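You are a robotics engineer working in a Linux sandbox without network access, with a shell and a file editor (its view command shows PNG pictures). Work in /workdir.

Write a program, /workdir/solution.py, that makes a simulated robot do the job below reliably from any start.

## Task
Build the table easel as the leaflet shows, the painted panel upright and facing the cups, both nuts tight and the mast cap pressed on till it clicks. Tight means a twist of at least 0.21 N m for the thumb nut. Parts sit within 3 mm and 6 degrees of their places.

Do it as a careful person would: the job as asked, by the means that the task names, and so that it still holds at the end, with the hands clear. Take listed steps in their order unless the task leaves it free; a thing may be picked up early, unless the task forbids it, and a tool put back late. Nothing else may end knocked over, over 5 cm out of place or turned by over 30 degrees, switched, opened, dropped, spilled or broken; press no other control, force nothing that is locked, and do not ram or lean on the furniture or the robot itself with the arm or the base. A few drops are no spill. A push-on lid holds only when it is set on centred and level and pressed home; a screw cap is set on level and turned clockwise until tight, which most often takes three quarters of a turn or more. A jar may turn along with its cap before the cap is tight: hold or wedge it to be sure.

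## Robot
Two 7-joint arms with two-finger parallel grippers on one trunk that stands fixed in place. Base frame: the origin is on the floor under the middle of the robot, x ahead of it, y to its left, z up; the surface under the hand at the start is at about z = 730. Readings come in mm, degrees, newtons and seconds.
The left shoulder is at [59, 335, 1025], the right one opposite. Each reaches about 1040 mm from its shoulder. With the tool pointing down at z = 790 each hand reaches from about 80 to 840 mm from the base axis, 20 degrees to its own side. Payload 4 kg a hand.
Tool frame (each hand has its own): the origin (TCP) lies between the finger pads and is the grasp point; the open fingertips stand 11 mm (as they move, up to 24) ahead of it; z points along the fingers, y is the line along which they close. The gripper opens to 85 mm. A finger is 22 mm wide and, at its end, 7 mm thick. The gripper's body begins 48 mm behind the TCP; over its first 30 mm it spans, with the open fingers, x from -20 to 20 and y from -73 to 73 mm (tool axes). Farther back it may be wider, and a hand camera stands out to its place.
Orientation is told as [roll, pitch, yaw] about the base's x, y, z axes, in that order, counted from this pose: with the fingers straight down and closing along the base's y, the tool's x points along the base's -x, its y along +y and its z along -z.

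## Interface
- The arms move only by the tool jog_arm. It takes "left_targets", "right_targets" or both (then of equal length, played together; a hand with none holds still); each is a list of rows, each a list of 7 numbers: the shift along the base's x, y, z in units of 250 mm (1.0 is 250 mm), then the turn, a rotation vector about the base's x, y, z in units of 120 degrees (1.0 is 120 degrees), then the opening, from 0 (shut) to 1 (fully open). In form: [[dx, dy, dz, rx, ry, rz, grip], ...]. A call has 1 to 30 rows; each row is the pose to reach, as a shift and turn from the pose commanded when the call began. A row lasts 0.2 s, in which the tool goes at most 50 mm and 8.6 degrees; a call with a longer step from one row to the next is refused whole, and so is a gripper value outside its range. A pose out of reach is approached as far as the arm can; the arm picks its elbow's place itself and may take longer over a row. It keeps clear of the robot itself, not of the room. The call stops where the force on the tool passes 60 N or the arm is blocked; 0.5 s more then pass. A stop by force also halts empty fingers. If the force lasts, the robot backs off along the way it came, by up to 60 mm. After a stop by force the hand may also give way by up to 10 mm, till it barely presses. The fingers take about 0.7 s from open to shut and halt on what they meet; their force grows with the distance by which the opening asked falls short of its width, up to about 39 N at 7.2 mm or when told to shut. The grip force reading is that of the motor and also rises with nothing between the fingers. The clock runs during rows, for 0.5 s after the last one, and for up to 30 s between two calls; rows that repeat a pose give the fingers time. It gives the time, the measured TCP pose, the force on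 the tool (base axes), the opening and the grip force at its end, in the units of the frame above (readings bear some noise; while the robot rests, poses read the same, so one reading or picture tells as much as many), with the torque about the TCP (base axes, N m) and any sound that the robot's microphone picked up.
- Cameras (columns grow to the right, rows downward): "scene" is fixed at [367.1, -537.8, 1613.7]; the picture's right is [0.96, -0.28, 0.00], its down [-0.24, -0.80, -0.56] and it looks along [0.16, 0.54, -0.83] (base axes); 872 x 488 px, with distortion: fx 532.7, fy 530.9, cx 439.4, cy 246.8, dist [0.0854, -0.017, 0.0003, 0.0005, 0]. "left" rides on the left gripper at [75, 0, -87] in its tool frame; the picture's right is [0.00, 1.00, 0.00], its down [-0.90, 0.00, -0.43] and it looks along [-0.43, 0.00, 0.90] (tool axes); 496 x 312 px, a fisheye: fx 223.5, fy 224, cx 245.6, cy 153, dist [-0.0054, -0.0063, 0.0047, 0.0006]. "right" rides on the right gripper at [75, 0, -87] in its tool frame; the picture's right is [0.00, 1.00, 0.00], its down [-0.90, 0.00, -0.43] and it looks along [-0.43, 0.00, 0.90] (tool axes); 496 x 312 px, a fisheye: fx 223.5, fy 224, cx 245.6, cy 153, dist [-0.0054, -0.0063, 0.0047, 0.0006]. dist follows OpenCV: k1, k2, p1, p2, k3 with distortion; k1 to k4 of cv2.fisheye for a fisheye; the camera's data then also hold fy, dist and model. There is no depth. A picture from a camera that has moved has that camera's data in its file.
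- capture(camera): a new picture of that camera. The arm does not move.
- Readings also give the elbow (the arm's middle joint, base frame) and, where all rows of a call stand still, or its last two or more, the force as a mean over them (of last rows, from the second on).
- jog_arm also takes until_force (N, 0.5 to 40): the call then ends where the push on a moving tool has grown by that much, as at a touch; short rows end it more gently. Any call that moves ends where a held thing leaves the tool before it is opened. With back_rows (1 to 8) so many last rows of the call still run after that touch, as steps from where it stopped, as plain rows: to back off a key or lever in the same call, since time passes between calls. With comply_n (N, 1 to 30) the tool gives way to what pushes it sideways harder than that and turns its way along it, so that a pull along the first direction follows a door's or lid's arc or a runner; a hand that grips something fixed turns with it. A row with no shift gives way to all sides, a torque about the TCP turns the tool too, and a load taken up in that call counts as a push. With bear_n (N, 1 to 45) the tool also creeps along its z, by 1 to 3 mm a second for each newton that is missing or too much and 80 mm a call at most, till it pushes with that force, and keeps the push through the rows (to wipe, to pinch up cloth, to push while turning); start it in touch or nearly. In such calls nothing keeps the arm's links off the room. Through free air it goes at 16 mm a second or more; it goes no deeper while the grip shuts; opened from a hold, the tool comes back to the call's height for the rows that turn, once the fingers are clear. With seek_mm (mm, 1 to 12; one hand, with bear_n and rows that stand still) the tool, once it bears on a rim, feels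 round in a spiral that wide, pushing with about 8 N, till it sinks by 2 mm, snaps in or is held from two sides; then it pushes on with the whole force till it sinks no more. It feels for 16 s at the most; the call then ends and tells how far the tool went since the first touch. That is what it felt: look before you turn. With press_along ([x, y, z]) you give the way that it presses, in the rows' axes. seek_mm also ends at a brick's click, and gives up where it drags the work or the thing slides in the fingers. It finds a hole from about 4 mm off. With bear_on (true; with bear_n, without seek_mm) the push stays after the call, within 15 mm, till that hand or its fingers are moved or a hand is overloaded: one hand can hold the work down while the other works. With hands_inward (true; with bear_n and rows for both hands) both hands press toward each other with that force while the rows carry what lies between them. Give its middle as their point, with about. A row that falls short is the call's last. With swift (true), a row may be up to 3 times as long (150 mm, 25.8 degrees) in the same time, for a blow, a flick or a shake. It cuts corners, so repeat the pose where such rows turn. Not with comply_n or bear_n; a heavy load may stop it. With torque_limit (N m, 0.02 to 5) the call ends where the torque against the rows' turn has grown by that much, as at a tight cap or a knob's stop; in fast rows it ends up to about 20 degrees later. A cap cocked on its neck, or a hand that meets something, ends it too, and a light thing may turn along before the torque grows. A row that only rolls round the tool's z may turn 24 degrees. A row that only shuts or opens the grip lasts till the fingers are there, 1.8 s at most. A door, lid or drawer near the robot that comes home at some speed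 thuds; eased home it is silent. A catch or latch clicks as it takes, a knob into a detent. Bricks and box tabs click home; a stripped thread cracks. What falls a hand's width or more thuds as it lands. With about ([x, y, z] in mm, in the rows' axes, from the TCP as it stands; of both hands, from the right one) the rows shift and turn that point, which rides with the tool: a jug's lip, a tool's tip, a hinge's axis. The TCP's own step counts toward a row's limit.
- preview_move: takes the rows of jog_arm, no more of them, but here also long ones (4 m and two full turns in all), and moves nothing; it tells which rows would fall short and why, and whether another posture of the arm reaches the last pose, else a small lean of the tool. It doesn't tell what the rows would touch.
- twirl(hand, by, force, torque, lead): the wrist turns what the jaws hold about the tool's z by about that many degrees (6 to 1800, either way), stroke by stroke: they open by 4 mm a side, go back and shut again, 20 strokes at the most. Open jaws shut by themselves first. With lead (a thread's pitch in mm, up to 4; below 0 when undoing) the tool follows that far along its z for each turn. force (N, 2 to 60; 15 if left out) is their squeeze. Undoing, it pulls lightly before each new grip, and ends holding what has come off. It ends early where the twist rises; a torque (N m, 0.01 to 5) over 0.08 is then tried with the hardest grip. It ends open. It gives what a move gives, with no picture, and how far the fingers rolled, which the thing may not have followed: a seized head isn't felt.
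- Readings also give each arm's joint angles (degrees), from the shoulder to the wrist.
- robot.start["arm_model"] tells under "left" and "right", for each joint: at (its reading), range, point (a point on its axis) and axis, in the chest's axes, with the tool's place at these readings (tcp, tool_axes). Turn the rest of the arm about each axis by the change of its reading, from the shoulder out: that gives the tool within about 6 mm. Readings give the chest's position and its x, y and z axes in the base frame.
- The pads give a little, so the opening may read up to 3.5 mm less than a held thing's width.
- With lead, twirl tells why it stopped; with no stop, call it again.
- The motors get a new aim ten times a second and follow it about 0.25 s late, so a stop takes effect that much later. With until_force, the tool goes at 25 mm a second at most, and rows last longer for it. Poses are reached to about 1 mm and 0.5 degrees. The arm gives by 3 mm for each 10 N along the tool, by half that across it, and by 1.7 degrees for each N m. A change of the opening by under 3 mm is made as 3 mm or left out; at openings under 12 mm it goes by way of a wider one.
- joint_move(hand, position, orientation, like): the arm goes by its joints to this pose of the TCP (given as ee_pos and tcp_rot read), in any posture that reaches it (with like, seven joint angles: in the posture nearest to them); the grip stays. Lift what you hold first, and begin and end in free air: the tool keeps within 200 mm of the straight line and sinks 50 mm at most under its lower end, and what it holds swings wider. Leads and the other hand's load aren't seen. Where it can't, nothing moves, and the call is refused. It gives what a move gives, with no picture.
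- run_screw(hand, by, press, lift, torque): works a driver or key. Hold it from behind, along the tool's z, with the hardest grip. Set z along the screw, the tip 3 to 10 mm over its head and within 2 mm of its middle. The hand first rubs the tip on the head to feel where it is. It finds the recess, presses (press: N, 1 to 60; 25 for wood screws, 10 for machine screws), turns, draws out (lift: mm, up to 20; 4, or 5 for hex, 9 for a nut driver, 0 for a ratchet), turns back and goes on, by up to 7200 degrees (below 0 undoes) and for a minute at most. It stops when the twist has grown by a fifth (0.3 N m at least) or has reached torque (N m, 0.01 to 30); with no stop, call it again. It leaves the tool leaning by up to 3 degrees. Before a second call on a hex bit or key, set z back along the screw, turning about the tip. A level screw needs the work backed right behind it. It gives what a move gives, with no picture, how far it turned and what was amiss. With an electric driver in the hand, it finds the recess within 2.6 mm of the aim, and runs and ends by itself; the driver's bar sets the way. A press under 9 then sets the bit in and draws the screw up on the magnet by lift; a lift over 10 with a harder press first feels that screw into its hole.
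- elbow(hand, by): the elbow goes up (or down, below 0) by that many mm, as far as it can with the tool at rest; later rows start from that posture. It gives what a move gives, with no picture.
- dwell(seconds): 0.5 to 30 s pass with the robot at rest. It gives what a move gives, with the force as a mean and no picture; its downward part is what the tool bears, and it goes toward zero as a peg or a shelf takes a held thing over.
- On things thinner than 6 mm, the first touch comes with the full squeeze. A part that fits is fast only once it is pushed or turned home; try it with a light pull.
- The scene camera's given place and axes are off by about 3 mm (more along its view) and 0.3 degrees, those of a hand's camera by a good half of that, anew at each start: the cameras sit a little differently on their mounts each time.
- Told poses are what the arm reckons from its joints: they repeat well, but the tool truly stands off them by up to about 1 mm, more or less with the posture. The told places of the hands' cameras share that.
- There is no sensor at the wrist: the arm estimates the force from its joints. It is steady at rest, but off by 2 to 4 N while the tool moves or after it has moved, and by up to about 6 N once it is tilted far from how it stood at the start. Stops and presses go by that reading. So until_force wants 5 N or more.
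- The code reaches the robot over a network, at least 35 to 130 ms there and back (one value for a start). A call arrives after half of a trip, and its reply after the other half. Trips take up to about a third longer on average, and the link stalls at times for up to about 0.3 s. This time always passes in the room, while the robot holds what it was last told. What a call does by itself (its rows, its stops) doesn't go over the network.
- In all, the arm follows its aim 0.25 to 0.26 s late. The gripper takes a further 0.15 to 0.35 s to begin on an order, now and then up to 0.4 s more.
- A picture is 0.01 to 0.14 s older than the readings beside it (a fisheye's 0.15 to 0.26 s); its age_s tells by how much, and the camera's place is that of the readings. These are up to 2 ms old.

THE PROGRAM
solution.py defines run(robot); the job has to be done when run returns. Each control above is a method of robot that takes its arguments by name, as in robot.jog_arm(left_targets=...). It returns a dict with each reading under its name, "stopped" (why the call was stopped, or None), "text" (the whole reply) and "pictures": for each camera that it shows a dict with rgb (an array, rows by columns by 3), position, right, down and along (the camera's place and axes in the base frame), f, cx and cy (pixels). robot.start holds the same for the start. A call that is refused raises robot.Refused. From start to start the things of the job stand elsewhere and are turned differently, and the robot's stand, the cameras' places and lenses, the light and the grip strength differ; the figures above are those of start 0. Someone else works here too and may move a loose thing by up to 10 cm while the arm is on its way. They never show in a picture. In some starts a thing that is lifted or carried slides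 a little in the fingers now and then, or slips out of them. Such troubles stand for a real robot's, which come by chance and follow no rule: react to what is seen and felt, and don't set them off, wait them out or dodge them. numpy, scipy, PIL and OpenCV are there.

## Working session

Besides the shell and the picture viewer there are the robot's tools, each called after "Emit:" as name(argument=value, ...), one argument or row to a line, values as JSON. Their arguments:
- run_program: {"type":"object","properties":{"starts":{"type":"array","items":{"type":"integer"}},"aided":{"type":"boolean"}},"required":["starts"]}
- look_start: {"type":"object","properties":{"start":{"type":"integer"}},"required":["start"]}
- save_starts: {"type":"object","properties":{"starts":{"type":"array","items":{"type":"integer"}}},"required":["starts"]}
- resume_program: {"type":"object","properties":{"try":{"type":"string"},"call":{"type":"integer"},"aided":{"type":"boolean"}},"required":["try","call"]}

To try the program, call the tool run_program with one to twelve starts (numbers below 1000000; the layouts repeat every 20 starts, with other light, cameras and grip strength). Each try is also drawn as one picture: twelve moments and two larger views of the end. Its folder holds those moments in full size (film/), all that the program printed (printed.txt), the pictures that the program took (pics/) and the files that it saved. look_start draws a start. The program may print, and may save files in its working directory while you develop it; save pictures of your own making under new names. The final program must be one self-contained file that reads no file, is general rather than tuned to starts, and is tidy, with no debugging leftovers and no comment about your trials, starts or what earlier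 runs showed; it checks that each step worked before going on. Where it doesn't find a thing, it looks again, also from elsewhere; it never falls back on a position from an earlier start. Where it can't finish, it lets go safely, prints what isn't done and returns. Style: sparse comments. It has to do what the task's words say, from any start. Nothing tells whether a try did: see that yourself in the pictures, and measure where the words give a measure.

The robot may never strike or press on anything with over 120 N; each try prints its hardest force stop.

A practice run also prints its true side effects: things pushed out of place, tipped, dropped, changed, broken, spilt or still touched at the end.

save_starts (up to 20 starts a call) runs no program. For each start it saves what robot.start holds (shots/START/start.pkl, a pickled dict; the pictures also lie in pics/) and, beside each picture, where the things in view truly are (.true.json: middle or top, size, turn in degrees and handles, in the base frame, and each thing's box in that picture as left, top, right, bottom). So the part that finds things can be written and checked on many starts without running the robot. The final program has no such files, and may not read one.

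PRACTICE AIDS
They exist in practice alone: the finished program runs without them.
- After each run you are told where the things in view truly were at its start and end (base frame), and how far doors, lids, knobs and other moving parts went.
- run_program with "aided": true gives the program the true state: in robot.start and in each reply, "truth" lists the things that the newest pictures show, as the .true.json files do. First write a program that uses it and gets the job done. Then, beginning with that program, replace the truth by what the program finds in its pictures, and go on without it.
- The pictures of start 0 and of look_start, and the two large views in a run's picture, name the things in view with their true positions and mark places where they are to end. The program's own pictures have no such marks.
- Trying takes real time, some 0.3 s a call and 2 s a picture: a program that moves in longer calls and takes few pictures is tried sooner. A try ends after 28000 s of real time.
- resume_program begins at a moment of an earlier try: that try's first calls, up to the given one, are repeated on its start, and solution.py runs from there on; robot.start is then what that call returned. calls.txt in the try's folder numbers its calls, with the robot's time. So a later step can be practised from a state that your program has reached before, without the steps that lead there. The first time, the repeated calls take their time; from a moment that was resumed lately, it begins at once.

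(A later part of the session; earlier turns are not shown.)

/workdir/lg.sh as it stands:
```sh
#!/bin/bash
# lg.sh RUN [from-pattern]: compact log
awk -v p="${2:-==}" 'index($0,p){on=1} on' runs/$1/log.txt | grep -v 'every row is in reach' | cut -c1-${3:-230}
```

```bash
cd /workdir && sed -n 12,40p nv.py | cut -c1-220; cat raw.py | cut -c1-220; bash lg.sh 058_start152 "1142 take" 140 | grep -v "travel\|miss " | head -14; bash lg.sh 058_start152 "1656 review" 140 | grep -v "travel\|miss \|^cap$\|unwound" | head -18
```

```text
            v=View(pic,d['tool'],d['width'],m); m.error=err; m.grey=v.grey=grey; v.truth=d['truth']; v.number=d['n']; v.tag=d['tag']; v.before=d.get('before')
            v.things=[Thing(k,T) for k,T,_ in d['things']]; v.focus=[t for t,x in zip(v.things,d['things']) if x[2]]
            out.append(v)
    return out
def pick(V,n): return [v for v in V if v.number==n][-1]
def show(run,nums,size=560,pad=25,extra=()):
    V=notes(run); ims=[]
    for n in nums:
        v=pick(V,n); im=draw(v,v.focus+[t for t in v.things if t.kind in extra],crop=v.focus[:1],others=v.things,pad=pad,size=size).copy()
        cv2.putText(im,'%d %s'%(n,v.tag),(3,15),0,.5,(255,255,255),1); ims.append(im)
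    sheet(ims)
if __name__=='__main__':
    show(sys.argv[1],list(map(int,sys.argv[2].split(','))),*map(int,sys.argv[3:]))
# raw.py RUN:n,n .. : plain crops round the focus thing -> tmp/a.png
from nv import *
S=int(os.environ.get('S',200)); C=int(os.environ.get('C',8)); ims=[]
for a in sys.argv[1:]:
    run,nums=a.split(':'); V=notes(run)
    for n in map(int,nums.split(',')):
        v=pick(V,n); t=(v.focus or pick(V,n+2).focus)[0]; (x,y),=v.project(t.middle[None]); r=int(t.shape.radius*float(os.environ.get('R',1.6))*224/norm(t.middle-v.T[:3,3]))
        im=cv2.resize(cv2.getRectSubPix(v.rgb,(2*r,2*r),(float(x),float(y))),(S,S),interpolation=cv2.INTER_CUBIC)[...,::-1].copy()
        (u,w),=v.project(place(t.T,[[0,0,t.shape.hull[:,2].max()]])); cv2.circle(im,(int((u-x+r)*S/2/r),int((w-y+r)*S/2/r)),2,(0,255,0),-1)
        cv2.putText(im,'%s %d %s'%(run[-2:],n,v.tag),(3,15),0,.5,(0,0,255),1); ims.append(im)
while len(ims)%C: ims.append(ims[0]*0)
cv2.imwrite('tmp/a.png',np.vstack([np.hstack(ims[i:i+C]) for i in range(0,len(ims),C)]))
1142 take #[130] cap m0.59 [-0.9 -0.7 -0.3  0.  -0.  -0.1]
   grip 21.8 21 [ 0.04  0.   -0.1  -0.31  0.1  -0.15] [ 0.14  0.   -0.1 ]
1153 sight #[132] cap m0.70 mast m0.32 hold [ 0.5 -0.   0.2  0.  -0.1  0. ] site [-0.4  0.1 -0.  -0.1 -0.1  0.1]
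1155 sight #[133] cap m0.78 mast m0.43 hold [ 0.  -0.   0.1  0.   0.1  0. ] site [ 0.4 -0.4 -0.  -0.1  0.1  0.2]
   caught -6.7 [ 0.  -0.5  2.4]
   caught -6.4 [ 0.5 -1.4  0.6]
1167 sight #[134] cap m0.75 mast m0.48 hold [ 0.1 -0.1  0.1  0.  -0.  -0. ] site [0.4 0.6 0.  0.1 0.1 0.2]
   caught -6.6 [ 0.4 -1.8  0. ]
   caught -6.8 [ 0.4 -1.7 -0.4]
   caught -6.7 [ 1.4 -0.6  0.5]
1184 sight #[135] cap m0.72 mast m0.34 hold [-0.  0.  0. -0.  0. -0.] site [-0.9  0.1  0.   0.2 -0.4 -0. ]
   caught -6.4 [-0.2 -0.6 -0.8]
   caught -6.3 [-0.1 -0.3 -1.3]
   caught -6.4 [ 0.5 -1.2  0.4]
1656 review #[173, 174] base m0.69 upright m0.57 upright m0.70 peg m0.00 peg m0.01 ledge m0.73 rail m0.53 washer m0.03 washer m0.00 nut m0.5
plan ('cap', 0) left w21 [0. 0. 7.] c18.2 (z[ 0.6  0.5 -0.6] x[-0.5 -0.4 -0.8] s271) (z[-0.1 -0.1 -1. ] x[-0.7 -0.7  0.1] s665) [35 35]
   moved cap -3 12 109 1 [-11.2  -7.3  -0.5   0.7  -0.9   0.2]
1670 take #[175] cap m0.50 [-11.2  -7.3  -0.5   0.7  -0.9   0.2]
   heard thud
   grip 0.0 21 [-0.09  0.19 -0.22 -0.25  0.07 -0.12] [-0.09  0.19 -0.22]
   heard thud
EXC Traceback (most recent call last):
  File "solution.py", line 2403, in persist
    if action(self.examined(thing)):
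       ~~~~~~^^^^^^^^^^^^^^^^^^^^^^
  File "solution.py", line 2452, in attempt
    self.take(thing, way)
    ~~~~~~~~~^^^^^^^^^^^^
  File "solution.py", line 2070, in take
    self.seize(thing, way)
    ~~~~~~~~~~^^^^^^^^^^^^
  File "solution.py", line 2057, in seize
```

```bash
cd /workdir; ls; wc src/*.py; cat build.sh
```

```text
__pycache__
all10.sh
all13.sh
anom.sh
base.py
build.sh
chaos.py
dev.py
devrun.py
e1.py
ed.py
endv.py
ex1.py
ex2.py
ex3.py
exhelp.py
exp_corner.py
exp_cup.py
exp_lift.py
exp_nut.py
exp_park.py
exp_peg.py
exp_pop.py
exp_pop2.py
exp_sidle.py
exp_washer.py
kin.py
lg.sh
log.txt
lost.py
mont.py
nv.py
pics
raw.py
rect.py
runs
shots
show.sh
showall.sh
solution.py
src
st.py
start0
t1.py
t10.py
t11.py
t12.py
t13.py
t14.py
t15.py
t2.py
t20.py
t21.py
t22.py
t23.py
t24.py
t25.py
t26.py
t27.py
t28.py
t29.py
t3.py
t30.py
t31.py
t32.py
t33.py
t34.py
t35.py
t4.py
t40.py
t41.py
t42.py
t43.py
t44.py
t45.py
t46.py
t47.py
t48.py
t49.py
t5.py
t50.py
t51.py
t52.py
t53.py
t54.py
t55.py
t56.py
t57.py
t6.py
t60.py
t61.py
t7.py
t70.py
t71.py
t72.py
t73.py
t8.py
t80.py
t81.py
t9.py
tmp
trial.py
trial_chaos.py
truth.py
unused.py
   107    383   2745 src/a_geom.py
   188   1315   9253 src/b_shape.py
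    71    552   3734 src/c_parts.py
   268   1786  13092 src/d_view.py
   356   2671  19216 src/e_find.py
   195   1308  10121 src/f_arm.py
   202   1507  10710 src/g_plan.py
   403   2606  22032 src/h_rig.py
  1082   7102  59058 src/i_job.py
  2872  19230 149961 total
#!/bin/bash
# build.sh [final]: joins src/*.py; 'final' strips the lines marked '# dev'
cd /workdir
if [ "$1" = final ]; then cat src/*.py | grep -v '# dev$' | cat -s > tmp/s.py; python - <<'P'
import re
s=''.join(l for f in sorted(__import__('glob').glob('/workdir/src/*.py')) for l in open(f) if not l.rstrip().endswith('# dev'))
open('/workdir/solution.py','w').write(re.sub(r'\n{4,}','\n\n\n',s))
P
else cat src/*.py > solution.py; fi
python -m py_compile solution.py && wc -l solution.py
```

```bash
cd /workdir; cat src/i_job.py | head -420
```

```text
# ---------------------------------------------------------------- building

# The leaflet's steps: a part, and on which side of the easel it goes.
STEPS = [(kind, side) for kind, sides in (
    ('upright', SIDES), ('peg', SIDES), ('ledge', [0]), ('rail', [0]), ('washer', SIDES), ('nut', SIDES), ('mast', [0]),
    ('peg', [0]), ('panel', [0]), ('clamp', [0]), ('cap', [0]), ('cup', SIDES)) for side in sides]
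SEARCH = [np.zeros(3)] + [n * r for r, k in ((.7, 4), (1.4, 6), (2.2, 9)) for n in circle(k)[np.argsort(np.arange(k) % 3, kind='stable')]]
PECKS = (0, .6, -.6, 1.2, -1.2, .3, -.3, .9, -.9, 1.7, -1.7)
# The thread's pitch, the height of a tight nut on its post, and more turning than it takes to get there.
PITCH, SEAT, RUN = 1.2, 172., 2900.
TWIST = .25
# How far the parts that take a peg give way under a push.
GIVE = {'upright': 2., 'rail': 9.}
# Sharp-edged fits go in corner first: the corner, the tilt, where it starts beside its place and how far past that it is drawn.
CORNERS = {
    'ledge': ((-10.5, 0, 0), (0, -15, 0), (-2, 2.5, 0), (2, 0, 0)),
    'mast': ((-4.2, 7.7, -21), (-10, -14, 0), (2, -2.5, 0), (-2.5, 1.2, 0)),
    'clamp': ((-7.5, 11.5, 0), (-8, -10, 0), (-1.5, 1.5, 0), (2.5, -1.2, 0)),
    'cup': ((-19, 0, 4), (0, -8, 0), (2.2, 0, 0), (-.4, 0, 0)),
}
# How deep that corner is when the tilted part rests on the rim.
DIPS = {'ledge': 5.4, 'mast': 1.8, 'clamp': 2.3}


class Misfit(Exception):
    """A part does not go in, or its place is not to be seen."""


class Reversed(Exception):
    """A cup turns out to lie the other way round."""


class Site:
    """Where a part first meets its place (entry), where it is let go (handed), where it ends, and what guides it.

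    Over the last `lead` mm before its entry it is already between other parts.
    """

    def __init__(self, kind, entry, final, guides, lead=0., rest=0.):
        self.kind, self.entry, self.final, self.guides, self.lead = kind, entry, final, guides, lead
        self.way = unit(final[:3, 3] - entry[:3, 3])
        self.handed = shifted(final, -self.way * rest)
        self.corner, self.tilt, self.aside, self.past = np.array(CORNERS.get(kind, np.zeros((4, 3)))) @ entry[:3, :3].T
        self.track = [self.before(lead + (12 if rest else 22)), self.before(3), self.before(-16 if kind == 'ledge' else -4), self.handed]
        if kind == 'panel':
            self.track.insert(0, shifted(self.track[0], entry[:3, 0] * -45))

    def before(self, distance, aside=0.):
        # The ledge keeps what tilt its play allows, which spares the arm's reach.
        tilts = ((-100, -85, -18, -10, -6, -3.5), (0, .07, .07, .25, .45, 1)) if self.kind == 'ledge' else ((-3.5, -2), (0, 1))
        T = turned(self.entry, self.tilt * np.interp(distance, *tilts), self.entry[:3, 3] + self.corner)
        return shifted(T, aside - self.way * distance)

    def depth(self, T):
        """How far a part's leading corner has gone in."""
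        return self.way @ (place(T, self.corner @ self.entry[:3, :3]) - self.entry[:3, 3] - self.corner)

    def short(self, thing):
        """How far a held part still has to go."""
        return self.way @ (self.handed[:3, 3] - thing.T[:3, 3])

    def meets(self, thing):
        """Whether a part is in line with its place, and close to it or in it."""
        return norm(cross(thing.T[:3, 3] - self.entry[:3, 3], self.way)) < 12 and self.depth(thing.T) > -self.lead - 30


class Builder(Rig):
    def site(self, kind, side):
        def on(thing, at, depth, R=LEVEL, **more):
            final = thing.T @ pose(at, R)
            return Site(kind, final @ pose(Z * depth), final, [thing], **more)

        def across(height):
            a, b = (place(post.T, Z * height) for post in posts)
            return pose((a + b) / 2, swing(Y, (b - a) * [1, 1, 0]))

        posts = [self.fitted.get(('upright', s)) for s in SIDES]
        post, ledge, rail, mast = (self.fitted.get(key) for key in (('upright', side), ('ledge', 0), ('rail', 0), ('mast', 0)))
        if kind == 'upright':
            return on(self.base, (0, side * POST, 0), 20)
        if kind == 'peg':
            return on(post, (-10, 0, 32), -30, LYING) if side else on(rail, (13, 0, 13.2), -30, LYING.T, rest=14)
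        if kind == 'ledge':
            return Site(kind, across(146), across(35.5), posts, 38)
        if kind == 'rail':
            return Site(kind, across(184), across(146), posts)
        if kind in ('washer', 'nut'):
            guides = [post, rail] + [self.fitted.get(('washer', side))] * (kind == 'nut')
            return Site(kind, *[pose(place(post.T, Z * z)) for z in (184, 171 if kind == 'washer' else 179)], guides)
        if kind == 'mast':
            return on(rail, (0, 0, 22), 21)
        if kind == 'panel':
            return on(ledge, (-21.5, 0, 10), 10, lead=10)
        if kind == 'clamp':
            return on(mast, (0, 0, 28), 28, lead=9)
        if kind == 'cap':
            return on(mast, (0, 0, 56), 9)
        # A cup's bottom has play; only its wall, which begins higher up, fits closely.
        return on(self.base, (-80, side * 36, -8), 4, lead=4)

    def loose(self, kind):
        return [t for t in self.things if t.kind == kind and t not in self.fitted.values()]

    # ------------------------------------------------------------ keeping track

    def follow_easel(self, views, guides=()):
        """Brings the easel, and then the parts that are to guide the next one, in line with the pictures. False if it is not there."""
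        parts = [self.base, *self.fitted.values()]
        poses, level = [part.T for part in parts], shifted(self.base.T, Z * (MAT + 26 - self.base.T[2, 3]))
        update(self.base, views, self.things, doubt((.7, .7, .3), (.01, .01, .2)), doubt((4., 4., .3), (.01, .01, 2.)), level, parts[1:])
        if not self.shown(parts, views[-1:]):
            for part, T in zip(parts, poses):
                part.T = T
            return False
        for thing in sorted(guides, key=lambda t: t.kind == 'upright'):
            R, step = thing.T[:3, :3], next((k for k, t in self.fitted.items() if t is thing), None)
            if thing.kind == 'upright':
                self.follow_post(step[1], views)
            elif thing.kind == 'mast':
                foot = R @ (-Z * 10 - thing.shape.middle)
                update(thing, views, self.things, doubt((.6, .6, .25), (.6, .8, .6), R, foot),
                       doubt((1., 1., .3), (1., 1.2, 1.2), R, foot), self.site(*step).final)
            elif thing.kind == 'peg':
                update(thing, views, self.things, doubt((.4, .4, 1.), .5, R), doubt((.4, .4, 8.), 2., R),
                       self.site(*step).final, jumps=[thing.T @ pose(Z * -d) for d in (5, 10, 15)])
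            elif thing.kind == 'panel':
                self.follow_lean(thing, views, self.things)
            elif step:
                update(thing, views, self.things, doubt((.8, .8, .25), (.25, .25, .4)), doubt((2.5, 2.5, .4), (.7, .7, 1.)))
        return True

    def follow_post(self, side, views):
        """Measures how an upright leans. Its stud is hard to see, but keeps to the holes of what has been put over it."""
        post, due = self.fitted['upright', side], self.site('upright', side).final
        holes = [place(self.fitted[k].T, p) for k, p in ((('rail', 0), (0, side * POST, 22)), (('washer', side), Z)) if k in self.fitted]
        foot, lean = place(due, -Z * 10), .35 if holes else 1.2
        if holes:
            post.T = due = turned(due, rotvec(swing(due[:3, 2], np.mean(holes, 0) - foot)), foot)
        near, far = (doubt((d, d, .15), turn, due[:3, :3], foot - post.middle) for d, turn in ((.4, (.3, .3, 1.)), (.6, (lean, lean, 1.5))))
        update(post, views, self.things, near, far, due)

    def shown(self, things, views):
        """False if the pictures should show the things well and do not."""
        shown = due = 0
        for thing in things:
            fit, others = Thing(thing.kind, thing.T), [t for t in self.things if t is not thing]
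            refine(fit, views, others, (3, 2, 1.5), doubt(.7, .5))
            shown, due = support(fit, views, others) + (shown, due)
        log('   shown', things[0].kind, round(shown), round(due)) if shown < .5 * due else None  # dev
        return shown > .44 * due - 15

    def review(self):
        """Looks the easel over from two sides, and finds it again if it has been moved."""
        parts, views = [self.base, *self.fitted.values()], []
        for _ in range(2):
            views += filter(None, [self.vantage(place(self.base.T, [-30, 0, 60]), 300, views)])
        if views and not self.follow_easel(views, parts[1:]):
            others = [t for t in self.things if t not in parts]
            x, y, _ = self.base.middle
            found = landmark(Chart(views, (x - 260, x + 260), (y - 300, y + 300), others, 5.), 'base', others, np.arange(-60, 61, 3.))
            change = found.T @ inv(self.base.T) if found else np.eye(4)
            for part in parts:
                part.T = squared(change @ part.T)
            self.follow_easel(views, parts[1:])
        self.note('review', views, parts)  # dev
        return views

    def follow_lean(self, panel, views, others):
        """Measures how the panel leans on its foot, and where it stands if the pictures show its face."""
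        foot, (normal, across, _) = panel.T[:3, 3], panel.T[:3, :3].T
        facing = abs(unit(views[-1].T[:3, 3] - panel.middle) @ normal) > .45
        near, far = (doubt((d, d * (1 + 2 * facing), .4), (.3, lean, .7), panel.T[:3, :3], foot - panel.middle)
                     for d, lean in ((.7, 1.), (1.5, 5.)))
        jumps = [turned(righted(panel.T), across * a) for a in (-5, -2.5, 0, 2.5, 5)]
        update(panel, views, others, near, far, jumps=jumps + [shifted(panel.T, across * 4 * s) for s in SIDES if facing])

    def face(self, panel):
        """Measures the easel with a picture of the panel's painted side, and gives that picture."""
        side = unit(-panel.T[:3, 0] - Y * .25 * sum(arm.side for arm in self.arms if arm.thing))
        view = self.vantage(panel.middle - Z * 30, 290, side=side)
        return view if view and self.follow_easel([view], [self.fitted['ledge', 0]]) else None

    def watch(self, arm):
        """The hand that holds the panel sees only its edge, so the other one looks how it hangs."""
        panel, R = arm.thing, arm.at[:3, :3]
        view = self.face(panel)
        if view:
            pinch = place(arm.at, Z * 15)
            near, far = (doubt((d, 1., d), (.3, turn, .3), R, pinch - panel.middle) for d, turn in ((1.5, 1.), (4., 7.)))
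            was = panel.T  # dev
            for _ in range(3):
                jumps = [turned(panel.T, R[:, 1] * a, pinch) for a in (-16, -8, -4, 4, 8, 16)]
                moved = update(panel, [view], self.things, near, far, jumps=jumps)
                slide = offset(inv(arm.at) @ panel.T, arm.hold, place(inv(panel.T), pinch)) * [1, 0, 1, 0, 1, 0]
                if not moved and abs(slide[4]) < 1 and abs(R[2] @ slide[:3]) < 1.8:
                    break
                arm.hold = arm.seat = nudged(arm.hold, slide, Z * 15)
                panel.T = arm.at @ arm.hold
            self.note('watch', [view], [panel, self.fitted['ledge', 0]], offset(panel.T, was, panel.shape.middle).round(1))  # dev
        self.park(self.other(arm))

    def follow_load(self, arm, view, slide=3., jolted=False):
        """Measures how the part sits in the fingers. A jolt is likely to have turned it there."""
        thing, R = arm.thing, arm.at[:3, :3]
        pinch = place(arm.at, Z * (tip(arm.plan.grip.width) - 6))
        # The hand's own camera cannot tell how a peg or a washer tilts.
        tilt = 1. if thing.kind in ('peg', 'washer') else 7.
        near = doubt((.5, .2, .5), (.3, 3. if jolted else .6, .3), R, pinch - thing.middle)
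        far = doubt((slide, .2, slide), (.4, tilt, .5), R, pinch - thing.middle)
        jumps = [turned(thing.T, R[:, 1] * a, pinch) for a in (-18, -8, 8, 18) if tilt > 1]
        jumps += [shifted(thing.T, R @ n[[0, 2, 1]]) for n in (*circle(4) * 5, *circle(8) * 9) if slide > 1]
        old, hold = arm.glimpse

        def credible(T):
            stayed, moved = (resemblance(thing.kind, old, old.tool @ hold, view, P) for P in (arm.at @ hold, T))
            log('   slip? %.2f %.2f' % (stayed, moved), offset(T, arm.at @ hold, thing.shape.middle).round(1))  # dev
            return stayed < max(.25, moved - .12) and thing.kind not in ('washer', 'panel')

        slipped = update(thing, [view], self.things, near, far, arm.at @ arm.seat, jumps=jumps, credible=credible)
        arm.hold = inv(arm.at) @ thing.T
        arm.glimpse = view, arm.hold
        if slipped or jolted:
            arm.seat = arm.hold

    # ------------------------------------------------------------ taking and letting go

    def confirm(self, thing, view):
        """Makes sure that a thing is still there, and measures its place once more."""
        seen, others = Thing(thing.kind, thing.T), [t for t in self.things if t is not thing]
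        tilt = .3 if levelled(thing, others) else 2.
        if thing.kind == 'panel':
            self.follow_lean(seen, [view], others)
        else:
            update(seen, [view], others, doubt((1., 1., .4), (tilt, tilt, 1.5)), doubt((4., 4., .4), (tilt, tilt, 6.)))
        if support(seen, [view], others)[1] > 40 and merit(seen, [view], others) < .33:
            self.note('not there', [view], [thing])  # dev
            raise Astray
        was = thing.T  # dev
        thing.T = seen.T
        self.note('take', [view], [thing], offset(thing.T, was, thing.shape.middle).round(1))  # dev

    def seize(self, thing, way):
        arm, grip = way.arm, way.grip
        self.use(arm)
        arm.grip = way.gapes[0]
        tool = thing.T @ way.taken
        self.reach(arm, backed(tool), [tool, lifted(arm, thing, tool)])
        self.confirm(thing, self.look(arm))
        if thing.kind == 'panel':
            thing.T = righted(thing.T, .2)
        tool = thing.T @ way.taken
        self.move(arm, backed(tool, 22))
        # A washer that lies flat offers so little edge that the fingertips have to brush the ground.
        sink = 1.6 * (thing.kind == 'washer' and thing.T[2, 3] < ground(thing.middle, self.things, .1) + 2)
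        if self.push(arm, shifted(tool, -Z * sink)) and gap(arm.at, tool)[0] > 2.5:
            log('   blocked', gap(arm.at, tool), arm.force)  # dev
            self.move(arm, backed(tool))
            raise Astray
        before = offset(arm.at, tool, np.zeros(3))[:3]  # dev
        self.jaws(arm, max(grip.width - 4, 0) if thing.kind == 'cup' else 0)
        log('   grip', arm.opening, round(grip.width, 1), offset(arm.at, tool, np.zeros(3)), before)  # dev
        if not max(grip.width - 4, arm.grip + 1.5) < arm.opening < grip.width + 2.5:
            self.jaws(arm, way.gapes[0])
            self.move(arm, backed(tool))
            raise Astray
        # The fingers centre a part and square it up, but leave it as it was along the pads.
        miss = offset(inv(tool) @ arm.at, np.eye(4), np.zeros(3)) * [1, 0, 1, 0, 1, 0]
        arm.thing, arm.plan, arm.hold = thing, way, inv(way.given @ pose(miss[:3], rot(miss[3:])))
        arm.seat, arm.source, arm.glimpse = arm.hold, arm.at @ arm.hold, (self.look(arm), arm.hold)
        if thing.kind == 'cup': log('   open %.2f' % openness(thing, self.views[-2:]))  # dev
        if thing.kind == 'cup' and openness(thing, self.views[-2:]) < -.4:
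            self.escape(arm)
            thing.T = upended(thing)
            raise Reversed

    def take(self, thing, way):
        arm = way.arm
        self.seize(thing, way)
        if thing.kind == 'panel':
            self.move(arm, freed(thing, arm.aim))
        self.jog({arm: between(arm.aim, lifted(arm, thing, arm.aim), 6 if thing.kind == 'panel' else 16)})

    def let_go(self, arm, site=None):
        thing, arm.thing = arm.thing, None
        thing.views = []
        self.jaws(arm, arm.plan.gapes[1])
        if site and site.kind == 'peg':
            self.shove(arm, thing, site)
        self.jog({arm: between(arm.aim, withdrawn(arm, arm.aim))})

    def escape(self, arm):
        """Opens the hand and backs it out into free air."""
        room = self.room(arm)
        arm.thing.fallen, arm.thing = True, None
        self.jaws(arm, arm.plan.gapes[1])
        out = -arm.aim[:3, 2]
        ways = [out, unit(out + Z), Z, unit(Z - X), -X]
        way = next((w for w in ways if room.admits(self.balls(arm), [shifted(arm.aim, w * d) for d in (15, 30, 50)], -1)), out)
        self.feel(arm, arm.within_reach(shifted(arm.aim, way * 50), REACH, 262), 15, 8)

    def set_down(self, arm, final):
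        thing = arm.thing
        self.reach(arm, shifted(final, Z * 35) @ inv(arm.hold), [final @ inv(arm.hold)])
        view = self.look(arm)
        self.follow_load(arm, view)
        self.note('stage', [view], [thing])  # dev
        self.bring(arm, shifted(final, Z * 8))
        self.push(arm, shifted(final, -Z * .5) @ inv(arm.hold), 6, 2)
        thing.T = final
        self.let_go(arm)

    def put_back(self, arm):
        """Sets the held part down where it came from or, failing that, on the open mat."""
        thing, arm.plan.gapes = arm.thing, [arm.plan.gapes[0]] * 2
        foot = np.r_[place(arm.source, thing.shape.middle)[:2], place(arm.source, thing.shape.hull)[:, 2].min()]
        spots = [foot] + [np.r_[place(T, thing.shape.middle)[:2], MAT] for T in self.stages(thing)[:5] if thing.kind != 'panel']
        for final in (shifted(arm.source, spot - foot) for spot in spots):
            with contextlib.suppress(Blocked):
                self.set_down(arm, final)
            if not arm.thing:
                thing.fallen |= thing.kind in ROUND
                return
        raise Blocked(f'the {thing.kind} could not be set down')

    def clutter(self, thing):
        return Solids.join(t.shape.bulk.moved(t.T) for t in self.things if t not in (thing, self.mat))

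    def stages(self, thing):
        """Poses on free spots of the mat in which a part may be easier to take, the likelier ones first."""
        spots = place(self.mat.T, grid((-135, 136), (-390, 391), 15, 0.).reshape(-1, 3))
        spots, solids = spots[place(inv(self.base.T), spots)[:, 0] < 0], self.clutter(thing)
        free = np.minimum(solids.distance(spots + Z * 5).min(1), solids.distance(spots + Z * 100).min(1) - 40)
        spots, free = spots[free > 25], free[free > 25]
        spots = spots[np.argsort(np.abs(spots[:, 1]) / 4 + np.abs(spots[:, 0] - 480) / 3 - np.minimum(free, 70) * 3)]
        rests = [usual_rest(thing.kind)]
        if thing.T[2, :3] @ rests[0][2] < .6:
            rests += [LYING] if thing.kind in ROUND else [rot((X if thing.kind == 'clamp' else Y) * s * 90) for s in SIDES]
        hull, options = spread(thing.shape.hull, 60), []
        for (n, rest), yaw in itertools.product(enumerate(rests), (0, 90, 180, 270)):
            R, chosen = rot(Z * yaw) @ rest, []
            for spot in spots if yaw == 0 or thing.kind not in ROUND or n else ():
                if len(chosen) < 5 and all(norm(spot - p) > 80 for p in chosen):
                    T = pose(spot - R @ thing.shape.middle * [1, 1, 0] - Z * (thing.shape.hull @ R[2]).min(), R)
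                    if solids.distance(place(T, hull)).min() > 8:
                        options.append((3 * n + len(chosen), T))
                        chosen.append(spot)
        return [T for _, T in sorted(options, key=lambda option: option[0])]

    def restage(self, thing, track=None):
        """Puts a part down elsewhere, or another way up, so that it can be taken for its place."""
        if thing.kind == 'panel':
            raise Failed('there is no way to take the panel')
        room = self.room(None, thing)
        stages = [T for T in self.stages(thing) if T[2, :3] @ usual_rest(thing.kind)[2] < .9
                  or not track or plan(self.arms, room, Thing(thing.kind, T), track, 12)]
        # A tilted part that cannot be taken square is taken a little askew.
        up = max(np.vstack([thing.T[:3, :3].T, -thing.T[:3, :3].T]), key=lambda axis: axis[2])
        askew = Thing(thing.kind, turned(thing.T, rotvec(swing(up, Z)) / 2, thing.middle))
        for like, final in itertools.product([thing, askew][:1 + (angle(up, Z) > 8)], stages):
            way = plan(self.arms, room, like, [shifted(final, Z * 35), final], 12)
            if way:
                way.taken = inv(thing.T) @ like.T @ way.taken
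                log('restage', thing.kind, describe(way, thing.T, final))  # dev
                self.take(thing, way)
                self.set_down(way.arm, final)
                thing.fallen |= thing.kind == 'peg'
                self.inspect(thing, 1)
                return True
        self.budge(thing, stages)
        thing.fallen = True
        self.recover(thing)
        return True

    def slides(self, thing):
        """Low, straight ways on which a part gets out onto the open mat, as three shifts each, the best first."""
        room, solids, hull, options = self.room(None, thing), self.clutter(thing), place(thing.T, spread(thing.shape.hull, 90)), []
        for length, way in itertools.product((30, 60, 100, 150, 210), [rot(Z * a) @ self.base.T[:3, 0] for a in range(0, 360, 30)]):
            shift = way * length + Z * (MAT - hull[:, 2].min())
            free = min(solids.distance(hull + shift).min(), solids.distance(hull + shift + Z * 100).min() - 35, 40)
            steps = np.arange(0, length + 1, 5)
            for rise in (3, 14, 30) if free > 15 and ground(hull + shift, [self.mat], .1).min() > MAT - 1 else ():
                if room.admits(np.c_[hull, np.zeros(len(hull))], [pose(Z * rise + way * d) for d in steps], np.minimum(steps / 15 - 2, 1.5)):
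                    options.append((length / 10 + rise / 3 - free, [Z * rise, Z * rise + way * length, shift]))
                    break
        return [slide for _, slide in sorted(options, key=lambda option: option[0])]

    def budge(self, thing, stages):
        """Holds a part wherever the fingers fit. One in the open is turned over, one in a tight spot is slid out."""
        room, options = self.room(None, thing), pinches(thing)
        if options and (thing.kind in ROUND or self.clutter(thing).distance(place(thing.T, thing.shape.hull)).min() > 15):
            for final in (shifted(T, Z * 5) for T in stages[:12]):
                way = plan(self.arms, room, thing, [shifted(final, Z * 35), final], 12, options)
                if way:
                    log('budge lift', thing.kind, describe(way, thing.T, final))  # dev
                    self.take(thing, way)
                    return self.set_down(way.arm, final)
        slides = self.slides(thing)
        found = plan_slide(self.arms, room, thing, slides, options) or plan_slide(self.arms, room, thing, slides, pinches(thing, 2.5))
        if not found:
            raise Failed(f'there is no way to take the {thing.kind}')
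        way, path = found
        first = thing.T @ way.taken
        log('budge slide', thing.kind, describe(way, thing.T, thing.T), [T[:3, 3] - first[:3, 3] for T in path])  # dev
        self.seize(thing, way)
        for T in [way.arm.aim @ inv(first) @ T for T in path]:
            self.push(way.arm, T, 9)
        self.let_go(way.arm)

    # ------------------------------------------------------------ putting together

    def bring(self, arm, T, touching=False):
        self.move(arm, T @ inv(arm.hold), touching=touching)

    def sight(self, arm, step, views, jolted=False):
        """Measures the held part and its place, with a new picture and the earlier ones that still hold."""
        views.append(self.look(arm))
        old, hold = self.site(*step), arm.hold  # dev
        self.follow_load(arm, views[-1], jolted=jolted)
```

```bash
cd /workdir; sed -n 420,800p src/i_job.py
```

```text
        self.follow_load(arm, views[-1], jolted=jolted)
        if not self.follow_easel(views, self.site(*step).guides):
            self.note('no easel', views[-1:], [self.base])  # dev
            raise Misfit
        site = self.site(*step)  # dev
        self.note('sight', views[-1:], [arm.thing] + site.guides, 'hold', offset(arm.hold, hold, np.zeros(3)).round(1), 'site', offset(site.entry, old.entry, np.zeros(3)).round(1))  # dev
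        return self.site(*step)

    def approach(self, arm, step):
        """Carries the held part to just before its place, looking past it on the way."""
        site, views = self.site(*step), []
        tool, *then = site.track @ inv(arm.hold)
        past = shifted(tool, X * -55 if step[0] == 'ledge' else (tool[:3, 0] @ site.way * site.way - tool[:3, 0]) * 35)
        clear = self.room(arm).admits(self.balls(arm), [past] + between(past, tool, 10), 3)
        if step[0] in ('peg', 'panel') or not clear or arm.stretch(past) > REACH or not self.travel(arm, past, [tool, *then]):
            self.reach(arm, tool, then)
        if step[0] == 'panel':
            self.watch(arm)
        site = self.sight(arm, step, views)
        if step[0] == 'panel':
            self.bring(arm, shifted(site.track[1], site.entry[:3, 0] * 2))
            site = self.sight(arm, step, views)
            self.push(arm, shifted(site.before(4), site.entry[:3, 0] * 2) @ inv(arm.hold))
            return site
        self.move(arm, site.track[0] @ inv(arm.hold), site.before(site.lead + 9) @ inv(arm.hold))
        site = self.sight(arm, step, views)
        if site.lead:
            self.feel(arm, site.before(4) @ inv(arm.hold))
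        return site

    def insert(self, arm, step):
        """Brings the held part into its place. Where it catches, it is drawn back and tried a little to the side."""
        kind, site = step[0], self.approach(arm, step)
        for attempt, aside in enumerate(SEARCH[:5] if kind in (*CORNERS, 'peg') else SEARCH):
            aside = swing(Z, site.way) @ aside * (1.7 if kind in ('rail', 'washer') else 1)
            if kind == 'peg':
                self.bring(arm, site.before(3, 2 * aside))
                if all(self.probe(arm, site, depth, 2 * aside) for depth in (11, site.depth(site.handed) + 1)):
                    return
            elif kind == 'cup':
                self.bring(arm, site.before(4, aside + site.aside))
                path = [site.before(-depth, aside + shift) @ inv(arm.hold) for depth, shift in ((2, site.aside), (2, site.past), (4.5, site.past))]
                self.jog({arm: chain([arm.aim, *path], 1.5, 1.5)}, True, until_force=8)
                log('   cup', bool(self.reply['stopped']), 'left %.1f' % site.short(arm.thing), arm.force)  # dev
                if site.short(arm.thing) < 1.5 or self.slide_home(arm, site, aside):
                    return
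            elif kind in CORNERS:
                if self.angle_in(arm, step, aside):
                    site = self.site(*step)
                    if kind == 'ledge' and step not in self.redone:
                        self.lower_ledge(arm, site)
                    if self.slide_home(arm, site, 0.):
                        return
            else:
                bias = site.entry[:3, 0] * -1.2 * (kind == 'panel')
                self.bring(arm, site.before(3, aside + bias))
                goal = site.before(-3.5, aside + bias) @ inv(arm.hold)
                stopped = self.feel(arm, goal, 7, 1.5)
                if stopped and site.depth(arm.thing.T) < -2:
                    stopped = self.feel(arm, goal, 7, 1.5)
                caught = stopped or site.depth(arm.thing.T) < 1.9
                log('   caught %.1f' % site.depth(arm.thing.T), arm.force) if caught else None  # dev
                if (not caught or site.short(arm.thing) < 5.5) and self.slide_home(arm, site, aside):
                    return
            self.draw_out(arm, site)
            if kind == 'panel':
                self.retreat(arm, step)
                site = self.approach(arm, step)
            elif attempt % 3 == 1 or kind in (*CORNERS, 'peg', 'upright'):
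                site = self.sight(arm, step, [], kind == 'upright')
        raise Misfit

    def slide_home(self, arm, site, aside):
        """Pushes a part on to its seat. Tells whether it is in far enough to be let go."""
        thing, length = arm.thing, site.depth(site.handed)
        for force in (7, 10, 11, 12):
            start = site.depth(thing.T)
            depths = np.r_[np.arange(start + 4, length - 2, 5), length - .5, length + 1]
            self.jog({arm: [site.before(-d, aside) @ inv(arm.hold) for d in depths]}, True, until_force=force)
            off = thing.T[:3, 3] - site.final[:3, 3] + site.way * site.short(thing)  # dev
            log('   home', bool(self.reply['stopped']), 'left %.1f' % site.short(thing), 'off', off.round(1), arm.force, arm.moment)  # dev
            if site.short(thing) < (5.5 if thing.kind == 'cap' else 2.5):
                return True
            if site.depth(thing.T) < 5 or force > 7 and site.depth(thing.T) < start + 3.5:
                break
            # The force reading is unsteady, so a stop is tried again.
            self.jog({arm: [shifted(arm.aim, -site.way * 1.5)]}, True)
        # A part that only binds in the fingers sinks home by itself.
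        return site.depth(thing.T) > (6.5 if thing.kind == 'panel' else min(6, .4 * length))

    def draw_out(self, arm, site):
        depth = max(site.depth(arm.thing.T), 0)
        clear = shifted(site.before(-2 * depth), -site.way * (2 * depth + 2))
        self.jog({arm: chain([arm.aim, clear @ inv(arm.hold), site.before(4) @ inv(arm.hold)], 5, 4)}, True)

    def retreat(self, arm, step):
        """Draws the held part back the way it came."""
        site = self.site(*step)
        for T in site.track[-3::-1]:
            if site.depth(T) < site.depth(arm.thing.T):
                self.feel(arm, T @ inv(arm.hold), 15, 5)

    def yielded(self, site, view, most):
        """How far a peg's hole has given way, by a picture."""
        guide = site.guides[0] if site.guides[0].kind == 'rail' else self.base
        others = [t for t in self.things if t is not guide]
        fits = [Thing(guide.kind, shifted(guide.T, site.way * d)) for d in np.arange(-1, most + 2, 2)]
        for fit in fits:
            refine(fit, [view], others, (5, 3, 2, 1.5), doubt((1.5, 1.5, .4), (.5, 1.5, 1.), self.base.T[:3, :3], site.entry[:3, 3] - guide.middle))
        best = max(fits, key=lambda fit: np.dot(support(fit, [view], others), (1, -.3)))
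        return site.way @ ((best.T @ inv(guide.T) @ site.entry)[:3, 3] - site.entry[:3, 3])

    def probe(self, arm, site, depth, aside):
        """Pushes a peg so far into its hole. The loose easel yields before much is felt, so a picture has to tell if it went."""
        for force in (6, 8, 9):
            before = arm.force  # dev
            stopped = self.feel(arm, site.before(-depth, aside) @ inv(arm.hold), force, 2)
            view = self.look(arm)
            given = self.yielded(site, view, min(depth, 14))
            self.note('probe', [view], [arm.thing, *site.guides], stopped, 'depth %.1f/%.1f yield %.1f' % (site.depth(arm.thing.T), depth, given), arm.force - before)  # dev
            if site.depth(arm.thing.T) - given > depth - (7 if site.guides[0].kind == 'rail' else 4):
                return True
            if not stopped or given > 2:
                break
        return False

    def peck(self, arm, site, tilted):
        """Sets the tilted ledge down at other and other places along it, till both posts drop into its holes. Gives that shift."""
        top, centre, shift = site.depth(arm.thing.T), 0., site.aside
        for second in (False, True):
            for y in PECKS[second:]:
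                depth, start, shift = site.depth(arm.thing.T) - 2.7, shift, site.aside + site.entry[:3, 1] * (centre + y - 2.5)
                self.jog({arm: [tilted(depth, start)] * 2 + [tilted(depth, shift)]}, True)
                self.feel(arm, tilted(top + 8, shift), 7, 1.5)
                top, sunk = min(top, site.depth(arm.thing.T)), site.depth(arm.thing.T) - top
                log('   peck %.1f %.1f sunk %.1f' % (centre + y, (arm.thing.T[:3, 3] - site.entry[:3, 3]) @ site.entry[:3, 1], sunk), arm.force, arm.moment)  # dev
                if sunk > 3.8:
                    return shift
                # One post is in and now leans along with the ledge.
                if sunk > 1.5 and not second:
                    centre += y
                    break

    def angle_in(self, arm, step, aside):
        """Dips a corner past the rim, draws it against the walls and straightens the part. Tells whether it is in."""
        site, thing = self.site(*step), arm.thing

        def tool(depth, shift):
            return site.before(-depth, aside + shift) @ inv(arm.hold)

        def tilted(depth, shift):
            return shifted(tool(0, shift), site.way * depth)

        def creep(*poses, **options):
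            return self.jog({arm: chain([arm.aim, *poses], 1.5, 2)}, True, **options)

        self.move(arm, tool(-4, site.aside))
        self.move(arm, tool(-2, site.aside))
        self.feel(arm, tilted(6, site.aside), 7 if thing.kind == 'ledge' else 5, .7)
        log('   landed', bool(self.reply['stopped']), '%.1f' % site.depth(thing.T), '%.1f' % site.depth(arm.aim @ arm.hold), arm.force, arm.moment)  # dev
        shift = self.peck(arm, site, tilted) if thing.kind == 'ledge' else site.aside
        if shift is None:
            return False
        past = site.past + site.entry[:3, 1] * (site.entry[:3, 1] @ shift) * (thing.kind == 'ledge')
        arm.hold = inv(arm.at) @ shifted(thing.T, site.way * (DIPS[thing.kind] - site.depth(thing.T)))
        depth = DIPS[thing.kind] * .62
        creep(tilted(depth, shift), tilted(depth, past))
        log('   drawn %.1f' % site.depth(thing.T), arm.force, arm.moment)  # dev
        if thing.kind == 'ledge':
            creep(*[tool(d, past - site.past * k) for d, k in ((5, 0), (6, 0), (9, .3), (12, .7))], until_force=9)
        else:
            creep(shifted(tool(3.5, past), site.way * (depth - 3)), tool(7, past / 2), until_force=7)
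        view = self.look(arm)
        self.follow_load(arm, view, .5 if thing.kind == 'ledge' else 3.)
        ends = [site.depth(shifted(thing.T, thing.T[:3, 1] * s * POST * (thing.kind == 'ledge'))) for s in SIDES]
        self.note('angled', [view], [thing], bool(self.reply['stopped']), np.array(ends), arm.force, arm.moment)  # dev
        if min(ends) > (7 if thing.kind == 'ledge' else 4):
            self.follow_easel([view])
            return True

    def examined(self, thing):
        doubtful = thing.fallen or thing.kind in ('nut', 'cap', 'cup') or not levelled(thing, self.things)
        if doubtful and not thing.checked and thing.kind != 'panel':
            self.inspect(thing, 1 if thing.T[2, 2] > .98 and not thing.fallen else 2)
        thing.checked = True
        return thing

    def persist(self, action, choose):
        """Repeats an action till it tells that it is done, and finds the chosen part again if it goes astray."""
        for _ in range(8):
            thing = choose()
            try:
                self.unwind()
                if action(self.examined(thing)):
                    return
            except Astray:
                for arm in self.arms:
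                    if arm.thing:
                        self.escape(arm)
                self.recover(thing)
            except (Blocked, Reversed):
                log('blocked')  # dev
                self.leave()
        raise Failed(f'the {thing.kind} could not be put in place')

    def spare(self, action, *arguments):
        """Carries out a finishing touch, whose failure does not end the job."""
        try:
            self.unwind()
            action(*arguments)
        except Blocked as reason:
            self.faults.append(str(reason))
            self.leave()

    def fit(self, step):
        def choose():
            if step in self.fitted:
                return self.fitted[step]
            if not self.loose(step[0]):
                missing = Thing(step[0], self.mat.T)
                missing.fallen = True
                self.recover(missing)
            final = self.site(*step).final
            return min(self.loose(step[0]), key=lambda t: norm(t.middle - final[:3, 3]) - 100 * (t.T[:3, 2] @ final[:3, 2]))

        def attempt(thing):
            if step in self.fitted:
                return True
            if thing.kind == 'ledge':
                self.check_pegs()
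            track = self.site(*step).track
            way = plan(self.arms, self.room(None, thing), thing, track)
            if not way:
                for arm in self.arms:
                    self.park(arm, np.abs(arm.q - arm.home).max() > .15)
                way = plan(self.arms, self.room(None, thing), thing, track, 120 if thing.kind == 'panel' else 40)
            if not way and thing.kind == 'washer':
                way = plan(self.arms, self.room(None, thing), thing, track, options=pinches(thing))
            if not way:
                self.restage(thing, track)
                return False
            log('plan', step, describe(way, thing.T, track[-1]))  # dev
            self.take(thing, way)
            self.heard = ''
            try:
                self.insert(way.arm, step)
                self.engage(way.arm, step)
            except Astray:
                # A part that slips out at its very place may well stay there, if a little behind the hand.
                if not self.site(*step).meets(thing):
                    raise
                log('   slipped in place %.1f' % self.site(*step).depth(thing.T))  # dev
                thing.T = shifted(thing.T, -self.site(*step).way * 6)
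            except Misfit:
                log('misfit')  # dev
                self.retreat(way.arm, step)
                self.put_back(way.arm)
                self.inspect(thing, 1)
                self.review()
                return False
            self.finish(way.arm, step)
            return step in self.fitted

        self.persist(attempt, choose)
        if step[0] == 'peg' and self.proud(step[1]) > 3:
            self.spare(self.reseat, step[1])
        if step[0] == 'nut':
            self.persist(lambda nut: self.tighten(nut, self.fitted['upright', step[1]]), choose)
            # The last twist turns the whole easel a little.
            with contextlib.suppress(Blocked):
                self.review()
        if step[0] == 'cap' and 'snap' not in self.heard:
            self.persist(self.press, choose)

    def see_pegs(self):
        """Measures the pegs that are to bear the ledge, and gives the picture."""
        pegs, busy = [self.fitted['peg', side] for side in SIDES], sum(arm.side for arm in self.arms if arm.thing)
        for distance, rise in ((250, 1), (280, .3), (330, 1)) if busy else ((200, 1), (250, 1)):
            view = self.vantage(place(self.base.T, [-50, 0, 25]), distance, side=unit(Z * rise - X - Y * busy / 2))
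            if view and self.follow_easel([view], pegs):
                self.note('pegs', [view], pegs, unit(view.T[:3, 3] - self.base.T[:3, 3]), [self.proud(s) for s in SIDES])  # dev
                return view

    def check_pegs(self):
        """Makes sure that the pegs which are to bear the ledge have stayed in."""
        view = self.see_pegs()
        for side in SIDES if view else ():
            if not self.vouch(('peg', side), view) or self.proud(side) > 5:
                self.fit(('peg', side))
                self.redone.discard(('ledge', 0))

    def lower_ledge(self, arm, site):
        """The ledge shakes the posts on its way down. If that has cost it a peg, it is lifted off again."""
        self.slide_home(arm, Site('ledge', site.entry, site.final, site.guides, rest=45), 0.)
        view = None
        with contextlib.suppress(Blocked):
            view = self.see_pegs()
        with contextlib.suppress(Blocked):
            self.park(self.other(arm))
        if view and min(merit(self.fitted['peg', side], [view], self.things) for side in SIDES) < .12:
            self.redone.add(('ledge', 0))
            for T in (site.before(-18), shifted(site.before(-12), Z * 16)):
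                self.push(arm, T @ inv(arm.hold), 12, 5)
                log('   lifted', site.depth(arm.thing.T), arm.force)  # dev
            raise Misfit

    def engage(self, arm, step):
        """Starts a nut on its thread, or the cap on its pin, before it is let go."""
        if step[0] == 'nut':
            self.turn(arm, arm.thing, 90)
        if step[0] == 'cap' and 'snap' not in self.heard:
            self.feel(arm, shifted(arm.aim, -Z * 7), 10, 1.5)
            log('   pushed', self.site(*step).short(arm.thing), arm.force)  # dev

    def finish(self, arm, step):
        thing, kind = arm.thing, step[0]
        try:
            self.let_go(arm, self.site(*step))
        finally:
            thing.T = shifted(self.site(*step).final, -Z * 3 * (kind == 'washer'))
            self.fitted[step] = thing
        view = self.look(arm)
        was = thing.T  # dev
        self.follow_easel([view], [thing])
        self.note('done', [view], [thing], offset(thing.T, was, thing.shape.middle).round(1))  # dev
        if self.vouch(step, view) and kind == 'cup':
            self.check_cup(step, [view])

    def check_cup(self, step, views):
        """A cup that stands on its head, or has stuck aslant on the rim, counts as loose again."""
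        cup = self.fitted[step]
        if openness(cup, views) < .9:
            views += filter(None, [self.vantage(cup.middle, 170, side=unit(Z - X * .5))])
        log('   open %.2f' % openness(cup, views))  # dev
        if openness(cup, views) < 0 or step not in self.redone and gap(cup.T, self.site(*step).final)[0] > 2.2:
            log('   redo', gap(cup.T, self.site(*step).final))  # dev
            self.redone.add(step)
            del self.fitted[step]
            self.inspect(cup, 2)

    def vouch(self, step, view):
        """Whether a fitted part is in its place. If it is not, it is looked for and counts as loose again."""
        thing = self.fitted[step]
        if not self.present(thing, view):
            # A part that turns up nowhere else is merely hard to see.
            with contextlib.suppress(Lost):
                due, thing.fallen = thing.T, True
                self.recover(thing)
                if norm(thing.middle - place(due, thing.shape.middle)) < 4:
                    thing.T = due
                else:
                    del self.fitted[step]
        return step in self.fitted

    def present(self, thing, view):
        """Whether a picture, with up to two more from elsewhere, shows a fitted part in its place."""
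        views = [view]
        while merit(thing, views, self.things) < .25:
            view = len(views) < 3 and self.vantage(thing.middle, 120 + thing.shape.radius, views)
            if not view:
                return len(views) < 2
            views.append(view)
            self.follow_easel(views, [thing])
            self.note('again', [view], [thing], merit(thing, views, self.things))  # dev
        return True

    def shove(self, arm, peg, site):
        """Pushes a peg that has just been let go home with the shut fingers, and as much farther as the easel yields."""
        room, beyond = Room([peg]), GIVE[site.guides[0].kind]
        back = next(d for d in np.arange(0, 40, .5) if room.admits(hand_balls(3), [shifted(arm.aim, -site.way * d)], .5))
        touch = shifted(arm.aim, -site.way * back)
        self.move(arm, shifted(touch, -site.way * 6))
        self.jaws(arm, 3)
        self.push(arm, shifted(touch, site.way * (site.way @ (site.final[:3, 3] - peg.T[:3, 3]) + beyond)), 8, 2)
        log('   shoved', back, bool(self.reply['stopped']), gap(touch, arm.at), arm.force)  # dev
        self.move(arm, shifted(arm.aim, -site.way * 10))

    def proud(self, side):
        """How far a fitted peg was last seen to stand out of its seat."""
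        site = self.site('peg', side)
        return site.way @ (site.final[:3, 3] - self.fitted['peg', side].T[:3, 3])
```

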